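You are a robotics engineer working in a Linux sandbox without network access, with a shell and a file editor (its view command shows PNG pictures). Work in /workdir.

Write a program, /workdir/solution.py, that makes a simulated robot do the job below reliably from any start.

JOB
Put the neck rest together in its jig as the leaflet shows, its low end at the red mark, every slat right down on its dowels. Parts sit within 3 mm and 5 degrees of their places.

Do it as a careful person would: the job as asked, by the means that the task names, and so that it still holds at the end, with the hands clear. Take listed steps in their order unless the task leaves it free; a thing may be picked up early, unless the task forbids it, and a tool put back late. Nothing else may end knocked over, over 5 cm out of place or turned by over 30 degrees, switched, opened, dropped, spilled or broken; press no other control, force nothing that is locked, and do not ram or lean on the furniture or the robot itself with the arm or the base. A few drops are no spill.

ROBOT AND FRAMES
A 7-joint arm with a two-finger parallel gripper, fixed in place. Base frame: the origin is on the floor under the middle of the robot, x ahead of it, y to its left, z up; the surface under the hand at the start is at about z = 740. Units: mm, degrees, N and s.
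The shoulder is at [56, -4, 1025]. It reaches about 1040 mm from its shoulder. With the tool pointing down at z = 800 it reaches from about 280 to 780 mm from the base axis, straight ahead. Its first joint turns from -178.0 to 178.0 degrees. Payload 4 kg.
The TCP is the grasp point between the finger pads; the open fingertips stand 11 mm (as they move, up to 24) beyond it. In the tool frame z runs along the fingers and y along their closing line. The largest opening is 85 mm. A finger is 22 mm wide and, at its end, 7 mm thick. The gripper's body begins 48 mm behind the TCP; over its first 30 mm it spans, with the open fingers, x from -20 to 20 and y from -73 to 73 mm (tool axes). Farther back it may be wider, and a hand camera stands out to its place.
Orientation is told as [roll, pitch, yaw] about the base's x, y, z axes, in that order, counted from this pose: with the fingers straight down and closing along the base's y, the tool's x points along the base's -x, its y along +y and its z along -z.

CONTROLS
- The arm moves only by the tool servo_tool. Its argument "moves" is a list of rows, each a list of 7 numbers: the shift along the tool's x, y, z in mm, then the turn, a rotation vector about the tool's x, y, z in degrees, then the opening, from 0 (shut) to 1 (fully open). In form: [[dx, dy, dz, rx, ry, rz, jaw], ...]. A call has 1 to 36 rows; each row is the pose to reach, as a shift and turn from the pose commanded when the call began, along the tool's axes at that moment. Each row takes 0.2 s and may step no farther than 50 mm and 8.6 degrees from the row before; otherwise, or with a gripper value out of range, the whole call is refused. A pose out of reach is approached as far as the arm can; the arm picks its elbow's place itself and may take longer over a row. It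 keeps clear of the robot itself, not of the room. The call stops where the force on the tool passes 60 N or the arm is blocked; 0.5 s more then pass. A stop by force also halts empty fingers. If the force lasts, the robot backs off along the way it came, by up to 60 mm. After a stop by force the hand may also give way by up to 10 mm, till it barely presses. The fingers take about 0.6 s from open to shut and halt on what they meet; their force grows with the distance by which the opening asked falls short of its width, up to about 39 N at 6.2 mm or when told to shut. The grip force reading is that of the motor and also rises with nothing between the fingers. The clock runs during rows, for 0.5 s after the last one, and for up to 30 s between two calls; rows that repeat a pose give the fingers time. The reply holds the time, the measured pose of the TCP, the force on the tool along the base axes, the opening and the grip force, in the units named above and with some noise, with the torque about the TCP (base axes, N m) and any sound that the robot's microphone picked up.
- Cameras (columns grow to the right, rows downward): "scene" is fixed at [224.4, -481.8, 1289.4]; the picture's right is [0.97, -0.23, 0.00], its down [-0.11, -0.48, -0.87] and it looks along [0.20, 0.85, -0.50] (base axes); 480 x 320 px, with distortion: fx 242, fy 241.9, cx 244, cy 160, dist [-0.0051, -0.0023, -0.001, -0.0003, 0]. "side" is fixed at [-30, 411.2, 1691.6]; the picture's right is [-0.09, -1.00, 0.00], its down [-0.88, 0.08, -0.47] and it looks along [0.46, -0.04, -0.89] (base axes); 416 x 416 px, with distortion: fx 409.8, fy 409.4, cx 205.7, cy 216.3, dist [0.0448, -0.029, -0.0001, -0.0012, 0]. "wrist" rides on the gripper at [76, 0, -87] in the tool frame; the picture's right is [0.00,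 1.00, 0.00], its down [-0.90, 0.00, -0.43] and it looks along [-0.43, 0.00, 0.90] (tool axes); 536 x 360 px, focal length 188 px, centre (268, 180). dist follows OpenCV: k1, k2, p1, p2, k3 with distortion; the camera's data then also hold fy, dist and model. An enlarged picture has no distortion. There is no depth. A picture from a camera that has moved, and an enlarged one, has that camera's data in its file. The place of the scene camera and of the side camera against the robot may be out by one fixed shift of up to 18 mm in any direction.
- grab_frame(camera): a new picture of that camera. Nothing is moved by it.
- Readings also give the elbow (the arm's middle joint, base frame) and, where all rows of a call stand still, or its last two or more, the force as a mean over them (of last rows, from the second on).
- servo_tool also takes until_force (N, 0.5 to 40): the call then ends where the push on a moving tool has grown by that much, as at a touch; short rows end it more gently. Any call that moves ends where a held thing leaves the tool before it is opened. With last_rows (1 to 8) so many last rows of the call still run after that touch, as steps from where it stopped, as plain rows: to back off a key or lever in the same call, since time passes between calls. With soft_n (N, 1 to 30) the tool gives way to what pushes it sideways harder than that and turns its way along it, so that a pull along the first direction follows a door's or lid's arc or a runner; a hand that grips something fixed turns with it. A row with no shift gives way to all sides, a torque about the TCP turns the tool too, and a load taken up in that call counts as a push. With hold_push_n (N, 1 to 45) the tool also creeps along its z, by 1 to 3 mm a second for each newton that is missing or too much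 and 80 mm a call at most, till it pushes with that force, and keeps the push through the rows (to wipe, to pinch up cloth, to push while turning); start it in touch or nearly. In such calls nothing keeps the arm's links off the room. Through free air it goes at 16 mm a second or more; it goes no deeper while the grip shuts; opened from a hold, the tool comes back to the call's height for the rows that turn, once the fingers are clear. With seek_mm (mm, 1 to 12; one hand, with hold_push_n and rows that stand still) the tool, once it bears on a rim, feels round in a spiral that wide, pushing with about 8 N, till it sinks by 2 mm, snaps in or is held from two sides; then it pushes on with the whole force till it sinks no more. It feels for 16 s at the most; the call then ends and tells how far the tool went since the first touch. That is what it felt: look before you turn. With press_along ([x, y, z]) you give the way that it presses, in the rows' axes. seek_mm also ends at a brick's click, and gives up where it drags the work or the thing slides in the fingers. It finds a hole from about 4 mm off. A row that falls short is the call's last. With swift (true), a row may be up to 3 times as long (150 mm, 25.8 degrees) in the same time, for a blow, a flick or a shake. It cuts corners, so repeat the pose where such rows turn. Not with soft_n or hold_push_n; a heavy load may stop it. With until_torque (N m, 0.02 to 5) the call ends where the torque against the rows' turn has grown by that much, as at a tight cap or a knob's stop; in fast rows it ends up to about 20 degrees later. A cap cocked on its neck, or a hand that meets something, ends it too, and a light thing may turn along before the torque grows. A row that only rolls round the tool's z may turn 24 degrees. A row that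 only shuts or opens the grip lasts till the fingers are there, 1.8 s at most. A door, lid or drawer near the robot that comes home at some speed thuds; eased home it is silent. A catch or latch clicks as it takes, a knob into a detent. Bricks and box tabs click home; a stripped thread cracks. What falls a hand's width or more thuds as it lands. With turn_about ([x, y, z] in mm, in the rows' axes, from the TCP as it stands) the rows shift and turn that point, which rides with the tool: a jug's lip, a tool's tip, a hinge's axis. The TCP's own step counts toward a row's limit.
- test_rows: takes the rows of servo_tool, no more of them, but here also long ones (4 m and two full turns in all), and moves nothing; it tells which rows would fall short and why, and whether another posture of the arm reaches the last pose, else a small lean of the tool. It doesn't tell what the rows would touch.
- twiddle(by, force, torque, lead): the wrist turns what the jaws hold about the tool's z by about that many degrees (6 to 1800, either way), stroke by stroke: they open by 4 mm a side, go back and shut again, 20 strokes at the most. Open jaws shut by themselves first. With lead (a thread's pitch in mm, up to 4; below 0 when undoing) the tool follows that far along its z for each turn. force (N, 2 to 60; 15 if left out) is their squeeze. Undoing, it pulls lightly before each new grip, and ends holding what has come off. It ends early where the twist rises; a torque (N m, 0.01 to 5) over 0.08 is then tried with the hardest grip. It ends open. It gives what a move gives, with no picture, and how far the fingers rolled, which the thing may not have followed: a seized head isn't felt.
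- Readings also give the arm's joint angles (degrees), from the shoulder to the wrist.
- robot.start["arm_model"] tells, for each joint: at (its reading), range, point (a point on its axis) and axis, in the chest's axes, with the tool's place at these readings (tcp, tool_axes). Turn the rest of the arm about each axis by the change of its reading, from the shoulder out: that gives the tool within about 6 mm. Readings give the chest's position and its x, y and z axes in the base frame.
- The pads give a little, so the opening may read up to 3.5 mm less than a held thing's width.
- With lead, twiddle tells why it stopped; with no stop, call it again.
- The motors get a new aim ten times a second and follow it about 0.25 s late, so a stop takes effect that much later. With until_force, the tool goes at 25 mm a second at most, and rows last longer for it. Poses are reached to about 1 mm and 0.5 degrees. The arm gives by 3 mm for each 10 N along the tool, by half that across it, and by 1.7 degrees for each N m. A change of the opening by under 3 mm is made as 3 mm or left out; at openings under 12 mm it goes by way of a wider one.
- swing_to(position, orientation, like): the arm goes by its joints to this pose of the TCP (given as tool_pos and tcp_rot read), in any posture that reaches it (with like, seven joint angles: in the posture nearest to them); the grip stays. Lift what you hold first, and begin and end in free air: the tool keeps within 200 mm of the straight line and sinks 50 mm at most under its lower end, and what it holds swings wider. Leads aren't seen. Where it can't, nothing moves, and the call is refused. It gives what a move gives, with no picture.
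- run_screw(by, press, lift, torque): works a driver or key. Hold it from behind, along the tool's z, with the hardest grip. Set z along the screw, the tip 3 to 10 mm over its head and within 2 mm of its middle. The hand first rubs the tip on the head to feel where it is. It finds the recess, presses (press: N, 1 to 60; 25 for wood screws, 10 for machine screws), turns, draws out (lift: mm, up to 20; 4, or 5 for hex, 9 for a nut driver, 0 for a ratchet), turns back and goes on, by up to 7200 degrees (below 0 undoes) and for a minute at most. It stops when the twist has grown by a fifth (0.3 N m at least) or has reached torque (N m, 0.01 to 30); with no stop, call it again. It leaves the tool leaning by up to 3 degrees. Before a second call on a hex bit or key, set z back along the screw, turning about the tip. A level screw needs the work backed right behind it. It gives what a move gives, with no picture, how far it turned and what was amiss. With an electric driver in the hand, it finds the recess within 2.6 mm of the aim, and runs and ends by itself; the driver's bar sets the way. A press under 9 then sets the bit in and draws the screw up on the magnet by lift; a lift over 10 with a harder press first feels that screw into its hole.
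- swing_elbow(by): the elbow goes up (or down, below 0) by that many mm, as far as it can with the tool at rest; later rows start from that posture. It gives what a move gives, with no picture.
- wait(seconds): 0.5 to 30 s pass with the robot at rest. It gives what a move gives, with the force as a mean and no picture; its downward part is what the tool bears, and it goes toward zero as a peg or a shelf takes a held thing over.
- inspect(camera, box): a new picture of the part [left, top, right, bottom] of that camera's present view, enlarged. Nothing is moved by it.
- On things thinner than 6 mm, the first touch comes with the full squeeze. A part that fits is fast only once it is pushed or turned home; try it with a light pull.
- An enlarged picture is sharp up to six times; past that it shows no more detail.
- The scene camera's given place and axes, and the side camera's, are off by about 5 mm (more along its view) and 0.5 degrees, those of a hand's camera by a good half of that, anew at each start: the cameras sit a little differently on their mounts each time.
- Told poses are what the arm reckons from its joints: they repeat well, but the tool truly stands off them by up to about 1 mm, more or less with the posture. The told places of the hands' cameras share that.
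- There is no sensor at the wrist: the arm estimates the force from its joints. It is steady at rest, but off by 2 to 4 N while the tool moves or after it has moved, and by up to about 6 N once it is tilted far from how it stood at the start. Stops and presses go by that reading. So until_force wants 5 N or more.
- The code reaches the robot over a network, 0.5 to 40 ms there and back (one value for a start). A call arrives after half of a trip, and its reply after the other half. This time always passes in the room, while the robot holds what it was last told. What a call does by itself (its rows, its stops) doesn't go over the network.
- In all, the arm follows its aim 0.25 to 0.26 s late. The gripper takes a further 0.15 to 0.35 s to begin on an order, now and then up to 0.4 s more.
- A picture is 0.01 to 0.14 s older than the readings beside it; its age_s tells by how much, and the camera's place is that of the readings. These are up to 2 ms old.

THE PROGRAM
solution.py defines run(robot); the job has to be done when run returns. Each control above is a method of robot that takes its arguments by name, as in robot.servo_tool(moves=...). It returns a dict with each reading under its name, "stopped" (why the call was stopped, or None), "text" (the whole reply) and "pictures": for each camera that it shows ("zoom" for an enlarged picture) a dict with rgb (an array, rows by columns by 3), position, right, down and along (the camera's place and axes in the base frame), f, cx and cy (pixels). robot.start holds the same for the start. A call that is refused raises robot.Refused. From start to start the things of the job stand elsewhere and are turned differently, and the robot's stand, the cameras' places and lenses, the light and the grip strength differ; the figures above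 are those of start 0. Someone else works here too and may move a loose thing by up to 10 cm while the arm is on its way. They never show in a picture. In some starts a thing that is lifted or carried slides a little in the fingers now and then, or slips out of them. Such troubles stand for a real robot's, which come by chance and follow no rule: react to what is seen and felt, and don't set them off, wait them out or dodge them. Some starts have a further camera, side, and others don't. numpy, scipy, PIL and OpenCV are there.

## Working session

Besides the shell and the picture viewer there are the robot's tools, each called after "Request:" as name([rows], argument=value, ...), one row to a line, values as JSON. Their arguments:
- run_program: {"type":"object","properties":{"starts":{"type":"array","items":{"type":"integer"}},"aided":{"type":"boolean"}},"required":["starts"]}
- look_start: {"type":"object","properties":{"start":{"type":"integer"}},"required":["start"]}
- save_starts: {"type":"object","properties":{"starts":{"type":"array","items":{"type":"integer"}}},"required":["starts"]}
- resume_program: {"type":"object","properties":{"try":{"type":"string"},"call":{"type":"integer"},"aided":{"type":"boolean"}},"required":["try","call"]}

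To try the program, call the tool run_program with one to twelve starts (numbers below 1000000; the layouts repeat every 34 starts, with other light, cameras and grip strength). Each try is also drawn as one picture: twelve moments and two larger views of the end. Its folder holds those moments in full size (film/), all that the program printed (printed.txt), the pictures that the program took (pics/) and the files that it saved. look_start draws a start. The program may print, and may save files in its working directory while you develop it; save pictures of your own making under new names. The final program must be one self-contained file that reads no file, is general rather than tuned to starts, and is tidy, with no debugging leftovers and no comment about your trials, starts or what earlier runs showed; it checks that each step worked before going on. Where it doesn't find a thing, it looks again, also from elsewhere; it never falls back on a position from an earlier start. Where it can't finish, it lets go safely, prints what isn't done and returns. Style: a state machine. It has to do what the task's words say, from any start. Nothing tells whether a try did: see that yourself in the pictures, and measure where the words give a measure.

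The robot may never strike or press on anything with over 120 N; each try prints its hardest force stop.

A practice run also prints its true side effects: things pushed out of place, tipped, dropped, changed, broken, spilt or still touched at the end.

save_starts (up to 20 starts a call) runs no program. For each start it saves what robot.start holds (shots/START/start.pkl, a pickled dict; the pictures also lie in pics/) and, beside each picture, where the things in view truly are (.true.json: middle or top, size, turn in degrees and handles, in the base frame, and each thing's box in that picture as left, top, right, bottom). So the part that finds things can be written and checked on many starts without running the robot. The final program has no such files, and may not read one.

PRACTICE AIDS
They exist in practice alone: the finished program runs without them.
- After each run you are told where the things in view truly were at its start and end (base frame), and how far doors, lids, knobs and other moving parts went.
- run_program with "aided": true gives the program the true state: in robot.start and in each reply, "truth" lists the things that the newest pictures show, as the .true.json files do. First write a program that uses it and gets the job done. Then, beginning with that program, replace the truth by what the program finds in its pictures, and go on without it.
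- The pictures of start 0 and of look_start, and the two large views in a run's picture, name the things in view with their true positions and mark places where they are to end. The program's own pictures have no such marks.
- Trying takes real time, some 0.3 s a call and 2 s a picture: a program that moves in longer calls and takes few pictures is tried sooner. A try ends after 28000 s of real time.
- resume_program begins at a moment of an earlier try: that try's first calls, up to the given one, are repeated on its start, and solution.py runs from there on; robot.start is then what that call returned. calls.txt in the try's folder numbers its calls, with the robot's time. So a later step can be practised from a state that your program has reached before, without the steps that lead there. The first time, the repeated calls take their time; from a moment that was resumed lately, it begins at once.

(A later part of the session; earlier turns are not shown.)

```bash
cd /workdir; cat src/g_job.py | head -420
```

```text
# ----------------------------------------------------------------------------- the job

BENCH_LEVEL = 740.0                   # roughly, till the jig has been touched
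CALIBRATION_VIEWS = ((0, 35, 270), (-85, 20, 300), (-70, -5, 290), (0, -10, 290), (70, -5, 290), (85, 20, 300),
                     (0, 10, 230))    # yaw, lean and distance
SURVEY = [[(40, 430), (40, 270)], [(40, -270), (40, -430)], [(140, 500), (140, 350)], [(140, -350), (140, -500)],
          [(-40, 560), (-40, 200)], [(-40, -200), (-40, -560)], [(0, -90), (0, 90)]]   # pairs of spots by the jig
# Heights over a seat: to hover, to begin feeling, to go down to, and under which both ends count as in.
INSERTION = {STRETCHER: (30, 17, -2, 4), CHEEK: (46, 34, -2, 4), SLAT: (30, 21, 7.5, 11.5)}
SAG = {STRETCHER: 12, CHEEK: 42, SLAT: 6}   # how far a part can slide down between the fingers, less the usual gap
SEEN = 0.15                           # the least agreement of a picture with a part's pose
MAX_SETBACKS = 16                     # troubles and detours in one step


class Assembly:
    """The state machine: each state is a method that returns the next one."""

    def __init__(self, robot):
        self.arm, self.bench = Arm(robot), None
        self.part = self.grasp = self.seat = None    # what is being handled, how, and where it is to go
        self.grip = None                             # the part's pose in the tool's frame, while it is held
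        self.tried, self.presses, self.setbacks = [], 0, 0
        self.failed = None                           # the state that met the last trouble

    # -- the hand and what it holds

    @property
    def held(self):
        return self.arm.pose @ self.grip

    @property
    def holding(self):
        return self.grip is not None and self.arm.opening > self.grasp.width - 5

    @property
    def others(self):
        return self.bench.things(but=self.part)

    def travel(self, goal, spare=0):
        """Go to a pose; a held part is carried so high that it would fall clear of the fingers if it slipped."""
        arm, points, part, speed = self.arm, hand_points(round(self.arm.opening)), None, 40.0
        if self.grip is not None:
            held, sag = apply(self.held, self.part.shape.points), SAG[self.part.shape] + spare
            points = np.vstack([points, apply(inverse(arm.pose), np.vstack([held, held - sag * Z]))])
            part, speed = self.part, 20.0 if self.part.shape is CHEEK else 25.0
        arm.raise_elbow(beyond=35)
        for _ in range(3):
            try:
                return arm.follow(self.bench.route(goal, points, part, speed))
            except FellShort:
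                debug("fell short", arm.reading["text"].replace("\n", " | "))
                if part is None:
                    self.straighten()
                arm.raise_elbow()
        raise FellShort("the arm cannot get there")

    def straighten(self):
        self.arm.straighten(apply(self.bench.jig, (-40, 0, 310)))

    def view_from(self, target, yaw, lean, distance, points):
        if self.arm.contorted:
            self.straighten()
        self.travel(self.arm.viewpoint(target, yaw, lean, distance))
        return self.arm.look(points)

    def clear_of_part(self, tool):
        """The first pose on the way out from a grasp at which the fingers could shut over the part."""
        for rise in range(20, 90, 3):
            place = shifted(tool, way_out(tool) * rise)
            if self.part.distance(apply(place, hand_points(0))).min() > 10:
                break
        return place

    def check_grip(self):
        """See whether the part has slid in the fingers; False if the picture doesn't show how it lies there."""
        if not self.holding:
            raise Trouble("the part is no longer in the fingers")
        shape, view = self.part.shape, self.arm.look(apply(self.held, self.part.shape.points))
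        before, anyhow = view.tool @ self.grip, (6, 0.3, 3, 0.3, 4, 0.4)
        sunk, quality = refit(shape, before, [view], (0, 0, 3, 0, 0, 0), [-Z * z for z in (0, 4, 8, 12)])
        free, better = refit(shape, sunk, [view], anyhow, [X * x for x in (0, -8, 8)])
        if better < 1.5 * SEEN:
            free, better = refit(shape, before, [view], anyhow, lattice(range(-24, 25, 8), (0,), range(-15, 1, 5)))
        place, seen = free if better > quality + 0.1 else sunk, max(quality, better) > SEEN
        debug("in hand", offset(before, sunk)[:3], quality, offset(before, free), better, self.arm.opening)
        if seen and norm(apply(place, shape.points) - apply(before, shape.points)).max() > 1.5:
            self.grip = inverse(view.tool) @ place
        debug_held(self)
        return seen

    def check_ends(self):
        """See how the part has tipped in the fingers; returns how far its ends are off its seat, the lower first."""
        if not self.holding:
            raise Trouble("the part is no longer in the fingers")
        shape, view = self.part.shape, self.arm.look(apply(self.held, self.part.shape.points))
        pads, before = pose(Z * (fingertip_depth(self.arm.opening) - 7)), view.tool @ self.grip

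        def tipped(angle):
            return pads @ pose(rotation=turn(self.grip[:3, 1] * angle)) @ inverse(pads) @ self.grip

        fits = {angle: refit(shape, view.tool @ tipped(angle), [view], (0.3, 0.3, 0.3, 0.3, 1, 0.4))
                for angle in range(-6, 7, 2)}
        place, quality = fits[max(fits, key=lambda angle: fits[angle][1] - abs(angle) / 100)]
        if quality > SEEN:
            self.grip = tipped(offset(before, place)[4])
        ends = lattice((-NOTCH_Y, NOTCH_Y), (0,), (0,))
        low, high = sorted(apply(inverse(self.seat) @ self.held, ends) - ends, key=lambda end: end[2])
        debug("ends", low, high, offset(before, place)[4], quality)
        return low, high + Z * min(low[2], 0)

    def level_out(self):
        """Raise the held part's lower end, which frees it if it is wedged on a dowel or in a notch."""
        pitch = np.clip(np.degrees(np.arcsin(self.held[2, 0])), -6, 6)
        if abs(pitch) > 1:
            place = shifted(self.held @ pose(rotation=turn(Y * pitch)), Z * 120 * np.radians(abs(pitch)))
            self.arm.move(place @ inverse(self.grip), speed=4)

    def lower(self):
        """Lower the held part straight down till it rests; a touch well above the bench has to come twice."""
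        def gap():
            return apply(self.held, self.part.shape.points)[:, 2].min() - self.bench.level

        force, touched_at = 7, np.inf
        for _ in range(8):
            touched = self.arm.feel(shifted(self.arm.pose, -Z * np.clip(gap() + 2, 1, 80)), force)
            if gap() < 4 or touched and gap() > touched_at - 3:
                break
            if touched:
                force, touched_at = 10, gap()

    def let_go(self, slack):
        self.grip = None
        self.arm.set_jaw(self.arm.opening + slack)
        self.arm.move(self.clear_of_part(self.arm.pose), speed=15)

    # -- finding things

    def rediscover(self, views, kind, near, guess=None):
        """Look in these views for a part that may lie any way round a spot, or else close to a guessed pose."""
        bench, known = self.bench, self.bench.things()
        found = find_parts(views, [kind], bench.level, known) + [find_astray(views, kind, near, bench.level, known)]
        if guess is not None:
            found.append(confirm(views, kind, guess, bench.level, known))
        found = [part for part in found if part and possible(part, bench.level, known) > 0.7]
        debug("rediscover", kind, [(p.middle, round(roll_of(p.pose)), round(evidence(p, views, known), 2)) for p in found])
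        if found:
            bench.loose.append(max(found, key=lambda part: evidence(part, views, known) + 0.05 * bench.stands(part)))

    def still_there(self, part, views, least):
        """False if the views show that a part has left its pose; a loose part's pose is brought up to date."""
        others = self.bench.things(but=part)
        face = apply(part.pose, face_points(part.shape))
        clear = [view for view in views if in_sight(view, face, others).mean() > 0.7]
        if len(clear) < 2:
            return True
        place = self.in_place(part, views, others, least)
        if place is None:
            return sum(self.in_place(part, [view], others, 1.6 * least) is not None for view in clear) >= 2
        if self.bench.stands(part):
            part.pose = place
        return True

    def review(self, views, parts):
        """See which of these parts have moved, and seek them; the one that was handled last is sought anyway."""
        bench = self.bench
        gone = [part for part in parts if part is self.part or not self.still_there(part, views, SEEN)]
        steps = [bench.placed.index(part) if part in bench.placed else None for part in gone]
        for part in gone:
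            bench.forget(part)
        for part in gone:
            self.rediscover(views, part.kind, part.middle, part.pose)
        for part, step in zip(gone, steps):
            if part is self.part or part.kind not in bench.missing or overlap(part, bench.things()) > 0.2:
                continue
            if self.still_there(part, views, 0.6 * SEEN):
                debug("restored", part.kind, step)
                if step is None:
                    bench.loose.append(part)
                else:
                    bench.placed[step] = part

    def in_place(self, part, views, others, least=SEEN):
        """The exact pose of a part that should not have moved; None if the views don't show it there."""
        place, quality = refit(part.shape, part.pose, views, (3, 3, 0, 0, 0, 2), others=others)
        debug("in place", part.kind, offset(part.pose, place), quality)
        return place if quality > least and norm(apply(place, part.shape.points) - part.points).max() < 5 else None

    # -- states

    def locate_jig(self):
        """Find the jig, calibrate the hand's camera on it, and touch it for its height."""
        arm, level = self.arm, BENCH_LEVEL + PLATE[2]
        arm.unwind()
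        views = [View(picture, opening=MAX_OPENING if name == "wrist" else None)
                 for name, picture in arm.robot.start["pictures"].items()]
        sightings = sorted(filter(None, (find_jig(view, level) for view in views)), key=lambda found: -found[1])
        spots = [(place[:3, 3], bearing(place[:3, 0]), 330) for place, _ in sightings]
        spots += [(turn(Z * yaw) @ (600, 0, level), yaw, 450) for yaw in (0, -35, 35, -70, 70)]
        for spot, yaw, distance in spots:
            arm.move(arm.viewpoint(spot, yaw, 15, distance))
            views = [arm.look()]
            sighting = find_jig(views[0], level)
            if sighting:
                break
        else:
            raise Trouble("the jig is nowhere in sight")
        jig = fit(JIG, sighting[0], views, (20, 20, 0, 0, 0, 8), (20, 14, 10, 6, 4))
        for yaw, lean, distance in CALIBRATION_VIEWS:
            arm.move(arm.viewpoint(jig[:3, 3], bearing(jig[:3, 0]) + yaw, lean, distance))
            views.append(arm.look(apply(jig, JIG.points)))
        jig, arm.mount = calibrate(views, jig, 50)
        debug("jig0", jig[:3, 3], bearing(jig[:3, 0]), offset(np.eye(4), arm.mount), agreement(JIG, jig, views), arm.reading["joint angles"])
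        if min(agreement(JIG, jig, views)) < 0.3:
            raise Trouble("the pictures of the jig do not agree")
        arm.jaw = 0
        arm.move(jig @ pose(45 * Z, hand_axes(0, LEAN)))
        arm.probe(jig, 8)
        jig = shifted(jig, Z * arm.tip_height(jig))
        arm.move(shifted(arm.pose, 30 * Z), speed=20)
        jig, arm.mount = calibrate(views, jig, 0.1)
        self.bench, arm.jaw = Bench(arm, jig), 40
        debug("jig", jig[:3, 3], self.bench.facing, offset(np.eye(4), arm.mount), agreement(JIG, jig, views))
        return self.survey

    def survey(self):
        """Look along the bench till every part is accounted for."""
        bench = self.bench
        for spots in SURVEY:
            if not bench.missing:
                break
            views = [self.view_from(apply(bench.jig, (x, y, 0)), bench.facing, 15, 500,
                                    apply(bench.jig, lattice((x - 220, x + 230), (y - 240, y + 240), (0, 60))))
                     for x, y in spots]
            bench.loose += [part for part in find_parts(views, bench.missing, bench.level, bench.things())
                            if not at_leaflet(bench.jig, part.middle - 20 * bench.jig[:3, 0])]
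            for kind in set(bench.missing) if self.setbacks else ():
                self.rediscover(views, kind, apply(bench.jig, (*np.mean(spots, 0), 0)))
        debug("survey", [(p.kind, apply(inverse(bench.jig), p.pose[:3, 3]).round().tolist()) for p in bench.loose], bench.missing)
        if self.part and self.part not in bench.things() and self.part.kind in bench.missing and self.setbacks < 3:
            raise Trouble("the part that went astray has not been found yet")
        return self.choose

    def choose(self):
        """Pick the part for the next step, and the way to take it; one that does not stand well comes first."""
        arm, bench = self.arm, self.bench
        self.part = None
        if arm.contorted:
            self.straighten()
        if None not in bench.placed:
            return self.check_all
        kind = STEPS[bench.step][0]
        parts = [part for part in bench.loose if bench.in_the_way(part)]
        parts = parts or [part for part in bench.loose if part.kind == kind]
        for part in parts:
            if part.kind == kind and bench.seated(part) and self.presses < 2:
                self.part, self.grasp = part, GRASPS[part.shape][0]
                return self.revisit
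        plans = [(part, bench.plan_grasp(part, bench.things(but=part), self.tried)) for part in parts]
        plans = [(part, grasp) for part, grasp in plans if grasp]
        if not plans:
            raise Trouble(f"a {parts[0].kind} part cannot be taken" if parts else f"no {kind} part is to be seen")
        self.part, self.grasp = min(plans, key=lambda plan: plan[1].cost + 99 * bench.stands(plan[0])
                                    + min(norm(plan[0].middle - bench.jig[:3, 3]), 260) / 8)
        if kind == "cheek" and bench.stands(self.part) and self.setbacks < 4:
            self.part, self.grasp = bench.hemmed_in() or (self.part, self.grasp)
        self.tried.append(self.grasp.hand)
        debug("== step", bench.step, kind, self.part.pose[:3, 3], "roll", roll_of(self.part.pose), "hand", self.grasp.hand[:3, 3], self.grasp.hand[:3, 2], self.grasp.opening, self.grasp.cost, self.grasp.direct, self.grasp.taken_at, self.grasp.left_at)
        return self.approach

    def approach(self):
        """Come over the part in two stages, with a fresh look at it after each."""
        arm, bench, part, hand = self.arm, self.bench, self.part, self.grasp.hand
        arm.jaw = self.grasp.opening
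        backs = [part.pose @ hand @ pose(-Z * back) for back in range(130, 0, -10)]
        goal = next(filter(arm.reaches, backs), backs[-1])
        for slides in ((0, -8, 8, -16, 16), (0,)):
            self.travel(goal)
            views = [arm.look(part.points)]
            place, quality = refit(part.shape, part.pose, views, ON_A_LEVEL, [X * x for x in slides], self.others)
            debug("approach", offset(part.pose, place), quality, arm.reading["joint angles"])
            if quality < SEEN and (bench.stands(part) and self.grasp.direct
                                   or agreement(part.shape, place, views, self.others)[0] < 0.4):
                raise Trouble("the part is no longer where it was seen")
            part.pose = place
            goal = self.clear_of_part(place @ hand)
        arm.settle(goal)
        return self.take

    def take(self):
        arm, part, grasp = self.arm, self.part, self.grasp
        tool = part.pose @ grasp.hand
        if arm.feel(tool, 9, 4.0):
            raise Trouble("a finger came down on something")
        debug("down", offset(tool, arm.pose), arm.opening)
        arm.set_jaw(0)
        debug("shut", arm.opening, arm.reading["grasp_force"], offset(tool, arm.pose))
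        if not grasp.width - 5 < arm.opening < grasp.span + 3:
            raise Trouble("the fingers did not shut on the part")
        view = arm.look(part.points)
        place, quality = refit(part.shape, part.pose, [view], (3, 3, 0, 0, 0, 2), others=self.others)
        debug("taken", offset(part.pose, place), quality)
        if grasp.direct and quality < 0.7 * SEEN:
            raise Trouble("the part does not lie in the fingers as planned")
        self.grip, self.presses = inverse(view.tool) @ (place if quality > SEEN else part.pose), 0
        debug_held(self)
        if self.bench.in_the_way(part):
            self.level_out()
        lift = way_out(arm.pose) * 16
        slide = self.bench.slide_out(part, lift)
        debug("slide", slide)
        if slide.any():
            arm.move(shifted(arm.pose, slide + 2 * Z), speed=8)
        arm.move(shifted(arm.pose, lift), speed=12)
        self.seat = self.bench.seat_for(grasp.hand) if grasp.direct else None
        return self.carry_aside if self.seat is None else self.insert

    def insert(self):
        """Carry the part over its seat and lower it in by feel; an end that gets in alone shows where to aim."""
        arm, aim = self.arm, self.seat
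        hover, entry, end, inside = INSERTION[self.part.shape]

        def over_seat(height):
            return aim @ pose(Z * height) @ inverse(self.grip)

        self.travel(over_seat(hover))
        if not self.check_grip() and self.setbacks < 2:
            raise Trouble("the part is not seen where the fingers should hold it")
        for _ in range(4):
            arm.settle(over_seat(entry))
            arm.feel(over_seat(end), 10)
            debug("insert", arm.reading["stopped"] is not None, offset(self.seat, self.held), arm.reading["contact_force"], arm.reading["joint angles"])
            (low, high), before = self.check_ends(), np.inf
            while inside < high[2] < before - 5:
                arm.seek(self.held)
                debug("jiggled", offset(self.seat, self.held), arm.reading["contact_force"], arm.reading["stopped"])
                before, (low, high) = high[2], self.check_ends()
            if high[2] < inside and max(norm(low[:2]), norm(high[:2])) < 10:
                self.part.pose = self.seat
                self.let_go(4 if self.part.shape is SLAT else 8)
                return self.press
            aim = self.seat @ pose(np.clip(low, -2.5, 2.5) * (1, 1, 0) * (high[2] > low[2] + 5))
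            self.level_out()
            rise = hover - offset(self.seat, self.held)[2]
            arm.move(shifted(arm.pose, self.seat[:3, 2] * rise), over_seat(hover), speed=12)
            self.check_ends()
        raise Trouble("the part does not go into its place")

    def revisit(self):
        """Go back to a part that lies in its seat already."""
        self.part.pose = self.seat = self.bench.seat_for(self.grasp.hand)
        if self.seat is None:
            raise Trouble("the seat is out of reach")
        self.travel(self.clear_of_part(self.seat @ self.grasp.hand))
        return self.press

    def press(self):
        """Push a stretcher or slat home with the shut fingers, which also tells whether it is right down."""
        arm, shape = self.arm, self.part.shape
        self.presses += 1
        if shape is not CHEEK:
            top = self.seat @ pose(Z * shape.height)
            arm.set_jaw(0)
            arm.probe(top, 15)
            debug("pressed", arm.tip_height(top))
            if arm.tip_height(top) > 2:
                arm.jiggle(top)
                debug("pressed again", arm.tip_height(top))
            height = arm.tip_height(top)
            arm.move(shifted(arm.pose, top[:3, 2] * 16), speed=12)
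            if abs(height) > 2.5:
                raise Trouble("the part is not right down in its place")
        return self.verify

    def verify(self):
        """See that the part sits in its place, and note just where, for the parts that go on it."""
        arm, bench, part = self.arm, self.bench, self.part
        arm.jaw = 40
        view = self.view_from(part.middle, bearing(arm.pose[:3, 0]), 15, 300, part.points)
        place = self.in_place(part, [view], self.others)
        if place is None:
            raise Trouble("the part is not seen in its place")
        part.pose = blend(part.pose, place, 0.4)    # a joint's play is less than a picture's error
        bench.loose.remove(part)
        bench.placed[bench.step] = part
        self.tried, self.presses, self.setbacks = [], 0, 0
        return self.choose

    def carry_aside(self):
        """Take the held part to a free spot, from where it can be taken again in a better way."""
        self.part.pose = self.held
        spot = self.bench.free_spot(self.part, self.grasp)
        if spot is None:
            raise Trouble("there is no free spot for the part")
        debug("put down at", apply(inverse(self.bench.jig), spot[:3, 3]), bearing(spot[:3, 0]) - self.bench.facing, roll_of(spot))
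        self.travel(shifted(spot @ inverse(self.grip), 25 * Z), spare=20)
        self.check_grip()
        self.tried = []
        return self.put_down

    def put_down(self):
        self.lower()
        debug("set", self.arm.reading["joint angles"])
        debug_held(self)
        self.part.pose, self.setbacks = self.held, self.setbacks + 1
        self.let_go(6)
        self.arm.back_off(self.arm.pose[:3, 2] * -30)
        return self.search

    def search(self):
        """Look from three sides round the part that was handled last, and note what has changed there."""
        bench = self.bench
        spot = (self.part.middle if self.part else bench.jig[:3, 3]) * (1, 1, 0) + Z * (bench.level + 20)
        self.arm.jaw = 40
        aside = 12 * (self.setbacks % 3 - 1)
        views = []
        for yaw, lean in ((-55, 28), (0, 12), (55, 28), (-25, 20), (25, 20)):
            if len(views) < 3:
                with suppress(FellShort):
                    views.append(self.view_from(spot, self.arm.azimuth(pose(spot)) + aside + yaw, lean, 400,
                                                spot + lattice((-190, 190), (-190, 190), (0, 60))))
```

```bash
cd /workdir; sed -n 420,480p src/g_job.py; cat src/f_plan.py
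```

```text
                                                spot + lattice((-190, 190), (-190, 190), (0, 60))))
        if len(views) < 2:
            raise Trouble("too few viewpoints are in reach")
        self.review(views, sorted(bench.uncovered, key=lambda part: (part is not self.part, norm(part.middle - spot))))
        return self.survey

    def check_all(self):
        """With the hand well clear, see that every slat is still in its place."""
        bench = self.bench
        self.part, points = None, np.vstack([part.points for part in bench.placed])
        views = [self.view_from(points.mean(0), bench.facing + yaw, 20, 360, points) for yaw in (-50, 50)]
        self.review(views, bench.uncovered)
        if None in bench.placed:
            raise Trouble("a slat has left its place")
        return None

    def recover(self):
        """Get the hand free after a trouble, then look anew."""
        arm = self.arm
        if self.bench is None:
            return self.locate_jig
        if self.holding:
            return self.put_down if self.failed == self.carry_aside else self.carry_aside
        if self.grip is not None:
            self.part.pose, self.grip = self.held, None
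        if arm.jaw < arm.opening:
            arm.set_jaw(arm.opening + 8)
        arm.back_off(way_out(arm.pose) * 40)
        return self.search

    def give_up(self):
        """Lower a held part till it rests, let go, rise, and tell what is left to do."""
        arm, placed = self.arm, self.bench.placed if self.bench else [None] * len(STEPS)
        print("Not done:", ", ".join(f"part {k + 1} ({STEPS[k][0]})" for k, part in enumerate(placed) if not part))
        if self.holding:
            self.lower()
            arm.set_jaw(arm.opening + 10)
        arm.move(shifted(arm.pose, Z * np.clip(BENCH_LEVEL + 250 - arm.pose[2, 3], 0, 150)), speed=20)
        return None

    def run(self):
        state = self.locate_jig
        while state:
            last_try = self.setbacks > MAX_SETBACKS
            try:
                state = self.give_up() if last_try else state()
            except (Trouble, self.arm.robot.Refused) as trouble:
                print(f"In state '{state.__name__}': {trouble}")
                debug("TROUBLE", state.__name__, trouble, self.arm.reading["text"].replace("\n", " | "))
                self.failed, self.setbacks = state, self.setbacks + 1
                state = None if last_try else self.recover


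def run(robot):
    Assembly(robot).run()
# ----------------------------------------------------------------------------- ways to hold a part

LEAN = 18.0        # the hand's usual lean, which gives its camera a good view of a held part
DETOUR = 15.0      # the cost of each time that a part has to be put down and taken anew


@dataclass(eq=False)
class Grasp:
    hand: np.ndarray       # the tool's pose in the part's frame
    span: float            # of the wood between the open fingers
    width: float           # and the least that it may be between the shut ones
    taken_at: float        # the part's roll when it is taken
    left_at: float         # and when it is put down
    cost: float
    direct: bool = False   # whether the part can go straight into the jig, held like this
    opening: float = 0.0


def face_grasps(shape, taken_at, left_at, xs, depths, detours, leans=(LEAN, 10, 2, 25, 32, 40, 48)):
    """Grasps across a part, from over whatever is up at a given roll: a long face, or else an edge."""
    cos, sin = abs(roll(taken_at)[1, 1:3])
    for x, depth, yaw, lean in product(xs, depths, (0, 180), leans):
        section = np.array([shape.thickness, shape.top(x + 11 * sin)])
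        span, height, axes = round(section @ (cos, sin), 1), section @ (sin, cos), hand_axes(yaw, lean)
        tip = Z * (height / 2 - depth + 11 * np.sin(np.radians(lean)))
        hand = pose((x, 0, section[1] / 2)) @ roll(-taken_at) @ pose(tip - axes[:, 2] * fingertip_depth(span), axes)
        direct = not detours and abs(x - xs[0]) < 40
        cost = abs(lean - LEAN) / 5 + abs(x - xs[0]) / 8 + (depths[0] - depth) / 3 + DETOUR * max(detours, not direct)
        yield Grasp(hand, span, section.min() if taken_at % 90 else span, taken_at, left_at, cost, direct)


def handle_grasps(shape, handles, width, slants, clearance):
    """Grasps by a horn or dowel of a part that lies on its side; a quarter turn then stands it up."""
    for handle, side, slant, yaw in product(handles, (-1, 1), slants, (-90, 90)):
        axes = turn(-X * side * slant) @ hand_axes(yaw, 0)
        across, up = 1.8 + 11 * np.cos(np.radians(slant)), clearance + 11 * np.sin(np.radians(slant))
        tip = np.array([0, side * (across - shape.thickness / 2), up])
        hand = handle @ pose(tip - axes[:, 2] * fingertip_depth(width), axes)
        if apply(hand, hand_points(width))[:, 2].min() > 12:
            yield Grasp(hand, width, width, 90 * side, 0, DETOUR + abs(slant - slants[0]) / 5)


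def list_grasps(shape):
    """All ways to take a part, the best first. One that is the wrong way up is left tilted, to tip over."""
    xs = shape.grip_x + np.array([0, -12, 12, -35, 35, -60, 60, -80, 80] + [-120, 120] * (shape is SLAT))
    depths = {STRETCHER: (20, 16, 12), CHEEK: (37, 31, 25), SLAT: (13, 9.5, 6.5)}[shape]
    grasps = list(face_grasps(shape, 0, 0, xs, depths, 0))
    for side in (-1, 1):
        if shape is SLAT:
            grasps += face_grasps(shape, 90 * side, 50 * side, xs[:5], (14,), 1)
        else:
            grasps += face_grasps(shape, 90 * side, 90 * side, (14, -22, -59) if shape is CHEEK else xs[:7], (14, 9), 2)
            grasps += face_grasps(shape, 180, 140 * side, xs[:5], (14,), 3)
        for angle in (65, 45, 25) * (shape is not CHEEK):
            left_at = min(angle, 50) if shape is SLAT else angle
            grasps += face_grasps(shape, angle * side, left_at * side, xs[[0, 3, 4]], (22, 17, 12), 2, (LEAN, 2, 35))
    if shape is STRETCHER:
        grasps += handle_grasps(shape, [pose((x, 0, 14)) for x in (-117.75, 117.75)], 14.5, (55, 65, 45, 72), 3.5)
    if shape is CHEEK:
        grasps += handle_grasps(shape, DOWELS[4:2:-1], 2 * DOWEL_RADIUS, (68, 60), 3.0)
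    return sorted(grasps, key=lambda grasp: grasp.cost)


GRASPS = {shape: list_grasps(shape) for shape in (STRETCHER, CHEEK, SLAT)}

# ----------------------------------------------------------------------------- the bench and what is on it

STEPS = ([("stretcher", level_pose(x, 0, 0, 90)) for x in (SLOT_X, -SLOT_X)]
         + [("cheek", level_pose(0, y, 0, 0)) for y in (-NOTCH_Y, NOTCH_Y)]
         + [(colour, dowel @ level_pose(0, 0, 0, 90)) for colour, dowel in zip(SLAT_COLOURS, DOWELS)])
HALF_TURN = level_pose(0, 0, 0, 180)
PARKING = {"stretcher": [level_pose(-66, y, 0, yaw) for y in (-15, 15) for yaw in (0, 180)],
           "cheek": [level_pose(0, y, STRETCHER.height, yaw) @ pose(-27 * X) for y in (0, 40) for yaw in (0, 180)]}


class Skyline:
    """A map of how high things stand on the bench, each of them grown by a margin."""

    CELL, CELLS = 5.0, 480

    def __init__(self, things, bench):
        heights = np.full((self.CELLS, self.CELLS), bench, np.float32)
        points = np.vstack([thing.points for thing in things])
        np.maximum.at(heights, self.cells(points), points[:, 2])
        self.heights = cv2.dilate(heights, cv2.getStructuringElement(cv2.MORPH_ELLIPSE, (9, 9)))

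    def cells(self, points):
        cells = np.clip(np.round(points[..., :2] / self.CELL + self.CELLS / 2), 0, self.CELLS - 1).astype(int)
        return cells[..., 0], cells[..., 1]

    def gap(self, points):
        """The least height of a set of points over what is under them."""
        return (points[..., 2] - self.heights[self.cells(points)]).min(-1)

    def lift(self, rows, points):
        """Rows raised, in one smooth hump, till these points of the tool pass over everything."""
        heights = np.array([row[2, 3] + max(12 - self.gap(apply(row, points)), 0) for row in rows])
        apart = abs(np.subtract.outer(*[np.arange(len(rows))] * 2))
        heights = (heights - 20 * np.maximum(apart - 1, 0)).max(1)
        heights = np.minimum(np.maximum.accumulate(heights), np.maximum.accumulate(heights[::-1])[::-1])
        return [shifted(row, Z * (height - row[2, 3])) for row, height in zip(rows, heights)]


class Bench:
    """What is known of the jig and the parts, and the plans that follow from it."""

    def __init__(self, arm, jig):
        self.arm, self.jig = arm, jig
        self.level, self.facing = jig[2, 3] - PLATE[2], bearing(jig[:3, 0])
        self.loose, self.placed = [], [None] * len(STEPS)

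    @property
    def step(self):
        return self.placed.index(None)

    @property
    def missing(self):
        """The kinds of the parts whose whereabouts are unknown."""
        kinds = [kind for (kind, _), part in zip(STEPS, self.placed) if part is None]
        for part in self.loose:
            kinds.remove(part.kind)
        return kinds

    @property
    def uncovered(self):
        """The parts that carry no other."""
        layers = [[part for part in self.placed[a:b] if part] for a, b in ((4, None), (2, 4), (0, 2))]
        return self.loose + next(filter(None, layers), [])

    def things(self, but=None):
        return [Part("jig", self.jig)] + [part for part in self.loose + self.placed if part and part is not but]

    def forget(self, part):
        self.loose = [other for other in self.loose if other is not part]
        self.placed = [None if other is part else other for other in self.placed]

    def stands(self, part):
        return part.pose[2, 2] > 0.999 and abs(part.pose[2, 3] - self.level) < 1

    def room(self, points, things):
        """The least distance from some points to these things; far below 0 if they meet bench or leaflet."""
        if points[:, 2].min() < self.level + 0.8 or at_leaflet(self.jig, points).any():
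            return -99.0
        return min(thing.distance(points).min() for thing in things)

    def seats(self):
        """The poses that put the next part in its place, going by the parts that carry it."""
        kind, place = STEPS[self.step]
        if kind == "cheek":
            far, near = (max((apply(part.pose, X * x) for x in (-NOTCH_Y, NOTCH_Y)),
                             key=lambda p: place[1, 3] * apply(inverse(self.jig), p)[1]) for part in self.placed[:2])
            return [level_pose(*((far + near) / 2)[:2], self.jig[2, 3], bearing(far - near))]
        seat = self.jig @ place
        if kind != "stretcher":
            right, left = (cheek.pose @ DOWELS[self.step - 4] for cheek in self.placed[2:4])
            along = unit(left[:3, 3] - right[:3, 3])
            across = unit(np.cross(left[:3, 2] + right[:3, 2], along))
            seat = pose((left[:3, 3] + right[:3, 3]) / 2, np.column_stack([along, across, np.cross(along, across)]))
        return [seat, seat @ HALF_TURN]

    def seat_for(self, hand):
        """The seat that suits the arm best with the hand so placed on the part; None if none is in reach."""
        seats = [seat for seat in self.seats() if all(self.arm.reaches(seat @ pose(Z * z) @ hand) for z in (0, 32))]
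        return min(seats, key=lambda seat: self.arm.strain(seat @ hand), default=None)

    def seated(self, part):
        """Whether a part seems to lie in the next seat."""
        return any(norm(apply(seat, part.shape.points) - part.points).max() < 5 for seat in self.seats())

    def in_the_way(self, part):
        """Whether a part lies in the next seat or just over it."""
        points = apply(self.seats()[0], SHAPES[STEPS[self.step][0]].points)
        return min(part.distance(points + Z * rise).min() for rise in (0, 15, 30)) < 2

    def plan_grasp(self, part, things, shunned=()):
        """The best way to take a part that the arm's reach and the things round it allow; or None."""
        best, due = None, part.kind == STEPS[self.step][0]
        for grasp in GRASPS[part.shape]:
            if best and grasp.cost > best.cost:
                break
            tool, level = part.pose @ grasp.hand, (part.pose @ roll(-grasp.taken_at))[2, 2]
            if level < 0.6 or not (self.arm.reaches(tool) and self.arm.reaches(shifted(tool, 50 * Z))):
                continue
            seat = self.seat_for(grasp.hand) if grasp.direct and due else None
            cost = grasp.cost + self.arm.strain(tool) + 10 * (1 - level) + 4 * sum(h is grasp.hand for h in shunned)
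            cost += DETOUR * (grasp.direct and due) if seat is None else self.arm.strain(seat @ grasp.hand)
            if best and cost > best.cost or self.room(apply(tool, hand_points(grasp.span)), things) == -99:
                continue
            for margin in (5.0, 4.0, 3.0, 2.0):
                points = apply(tool, hand_points(grasp.span + 2 * margin))
                points = np.vstack([points + way_out(tool) * rise for rise in (0, 15, 40)])
                room = min(self.room(points, things), part.distance(points).min() + 3)
                if room > margin - 0.5:
                    break
            cost += 5 - margin + 4 * max(1.5 - room, 0)
            if room > -2 and (best is None or cost < best.cost):
                best = replace(grasp, cost=cost, direct=seat is not None, opening=grasp.span + 2 * margin)
        return best

    def slide_out(self, part, lift):
        """The shift along its length that a part needs before it can be lifted past what overhangs it."""
        things, along = self.things(but=part), unit(part.pose[:3, 0] * (1, 1, 0))

        def room(shifts):
            return min(thing.distance(part.points + shift).min() for thing in things for shift in shifts)

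        def cost(slide):
            sideways = room(np.linspace(3 * Z, slide + 3 * Z, 6))
            upward = room([slide + lift + Z * rise for rise in range(0, 90, 8)])
            return norm(slide) / 50 + max(-2 - sideways, 0) * slide.any() + max(-2 - upward, 0) * 2

        return min((along * length for length in (0, -20, 20, -40, 40, -70, 70)), key=cost)

    def hemmed_in(self):
        """A slat so near the jig that the cheeks would keep the hand from it, with a grasp for now; or None."""
        cheeks = [Part(kind, self.jig @ place) for kind, place in STEPS if kind == "cheek"]
        for part in self.loose:
            if part.shape is SLAT and abs(apply(inverse(self.jig), part.middle)[1]) < 210:
                now, later = (self.plan_grasp(part, self.things(but=part) + more) for more in ([], cheeks))
                if now and (later is None or later.cost > now.cost + 4):
                    return part, now
        return None

    def spots(self, part, angle, things):
        """Poses in which a part would rest, rolled by an angle: on the jig if it is due, and on the bare bench."""
        skyline, spots = Skyline(things, self.level), []
        shifts = apply(self.jig, lattice(range(-150, 106, 15), range(-555, 556, 15), (0,))) * (1, 1, 0)
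        shifts = shifts[abs(norm((shifts - self.arm.shoulder)[:, :2]) - 550) < 220]
        for yaw in range(0, 360, 30):
            place = resting(part.shape, np.zeros(3), self.facing + yaw, angle, self.level)
            points = shifts[:, None] + apply(place, part.shape.points)
            x, y, _ = np.moveaxis(apply(inverse(self.jig), points), -1, 0)
            on_bench = (x > -170) & (abs(y) < 620) & ~at_leaflet(self.jig, points)
            spots += [shifted(place, shift) for shift in shifts[on_bench.all(1) & (skyline.gap(points) > -0.5)]]
        if angle == 0 and part.kind == STEPS[self.step][0]:
            spots += [self.jig @ place for place in PARKING.get(part.kind, ())
                      if self.room(apply(self.jig @ place, part.shape.points + Z), things) > 0]
        return sorted(spots, key=lambda s: norm(s[:3, 3] - part.pose[:3, 3]) + 2 * norm(s[:3, 3] - self.jig[:3, 3]))

    def free_spot(self, part, grasp):
        """Where to put a held part down: in easy reach, and best so that it is easy to take again; or None."""
        things, rated = self.things(but=part), []
        if part.kind != STEPS[self.step][0]:
            things += [Part(kind, self.jig @ place) for kind, place in STEPS]
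        for spot in self.spots(part, grasp.left_at, things):
            tool = spot @ grasp.hand
            if not (self.arm.at_ease(tool) and self.arm.at_ease(shifted(tool, 60 * Z))):
                continue
            room = self.room(apply(tool, hand_points(grasp.span + 8)), things)
            if room > 4:
                then = self.plan_grasp(Part(part.kind, spot), things)
                rated.append(((then.cost if then else 99) + 2 * self.arm.strain(tool) + max(10 - room, 0) / 2
                              + norm(spot[:3, 3] - self.jig[:3, 3]) / 100, spot))
                if len(rated) > 25 and min(r[0] for r in rated) < grasp.cost or len(rated) > 100:
                    break
        return min(rated, key=lambda r: r[0])[1] if rated else None

    def route(self, goal, points, part, speed):
        """Rows for the lowest clear way to a pose, for these points of the hand and the part in it, if any."""
        arm, start, skyline = self.arm, self.arm.pose, Skyline(self.things(but=part), self.level)

        def stop_near(place, inward):
            """A stop nearer to the robot or farther from it, with the hand leaning no more than usual."""
            if inward is None:
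                return []
            upright = pose(place[:3, 3], hand_axes(bearing(place[:3, 0]), 0))
            share = LEAN / max(norm(offset(upright, place)), LEAN)
            return [shifted(blend(upright, place, share), turn(Z * arm.azimuth(place)) @ X * -inward)]

        ways = []
        for first, last in product((None, 0, 70, -70, 150), repeat=2):
            stops = [start, *stop_near(start, first), *stop_near(goal, last), goal]
            rows = skyline.lift([start] + arm.path(stops, speed), points)
            faults = sum(2 * at_leaflet(self.jig, apply(row, points)).any() + 3 * (arm.span(row) > WRIST_REACH[1])
                         + (not arm.at_ease(row)) for row in rows)
            ways.append((faults + len(rows) / 5, rows))
            if len(ways) == 1 and not faults:
                break
        rows = min(ways, key=lambda way: way[0])[1]
        if len(ways) > 1: debug("route", ways[0][0] - len(ways[0][1]) / 5, min(w[0] for w in ways) - len(rows) / 5, len(ways[0][1]), len(rows))
        return arm.leg(start, rows[0], speed) + rows + arm.leg(rows[-1], goal, speed)
```

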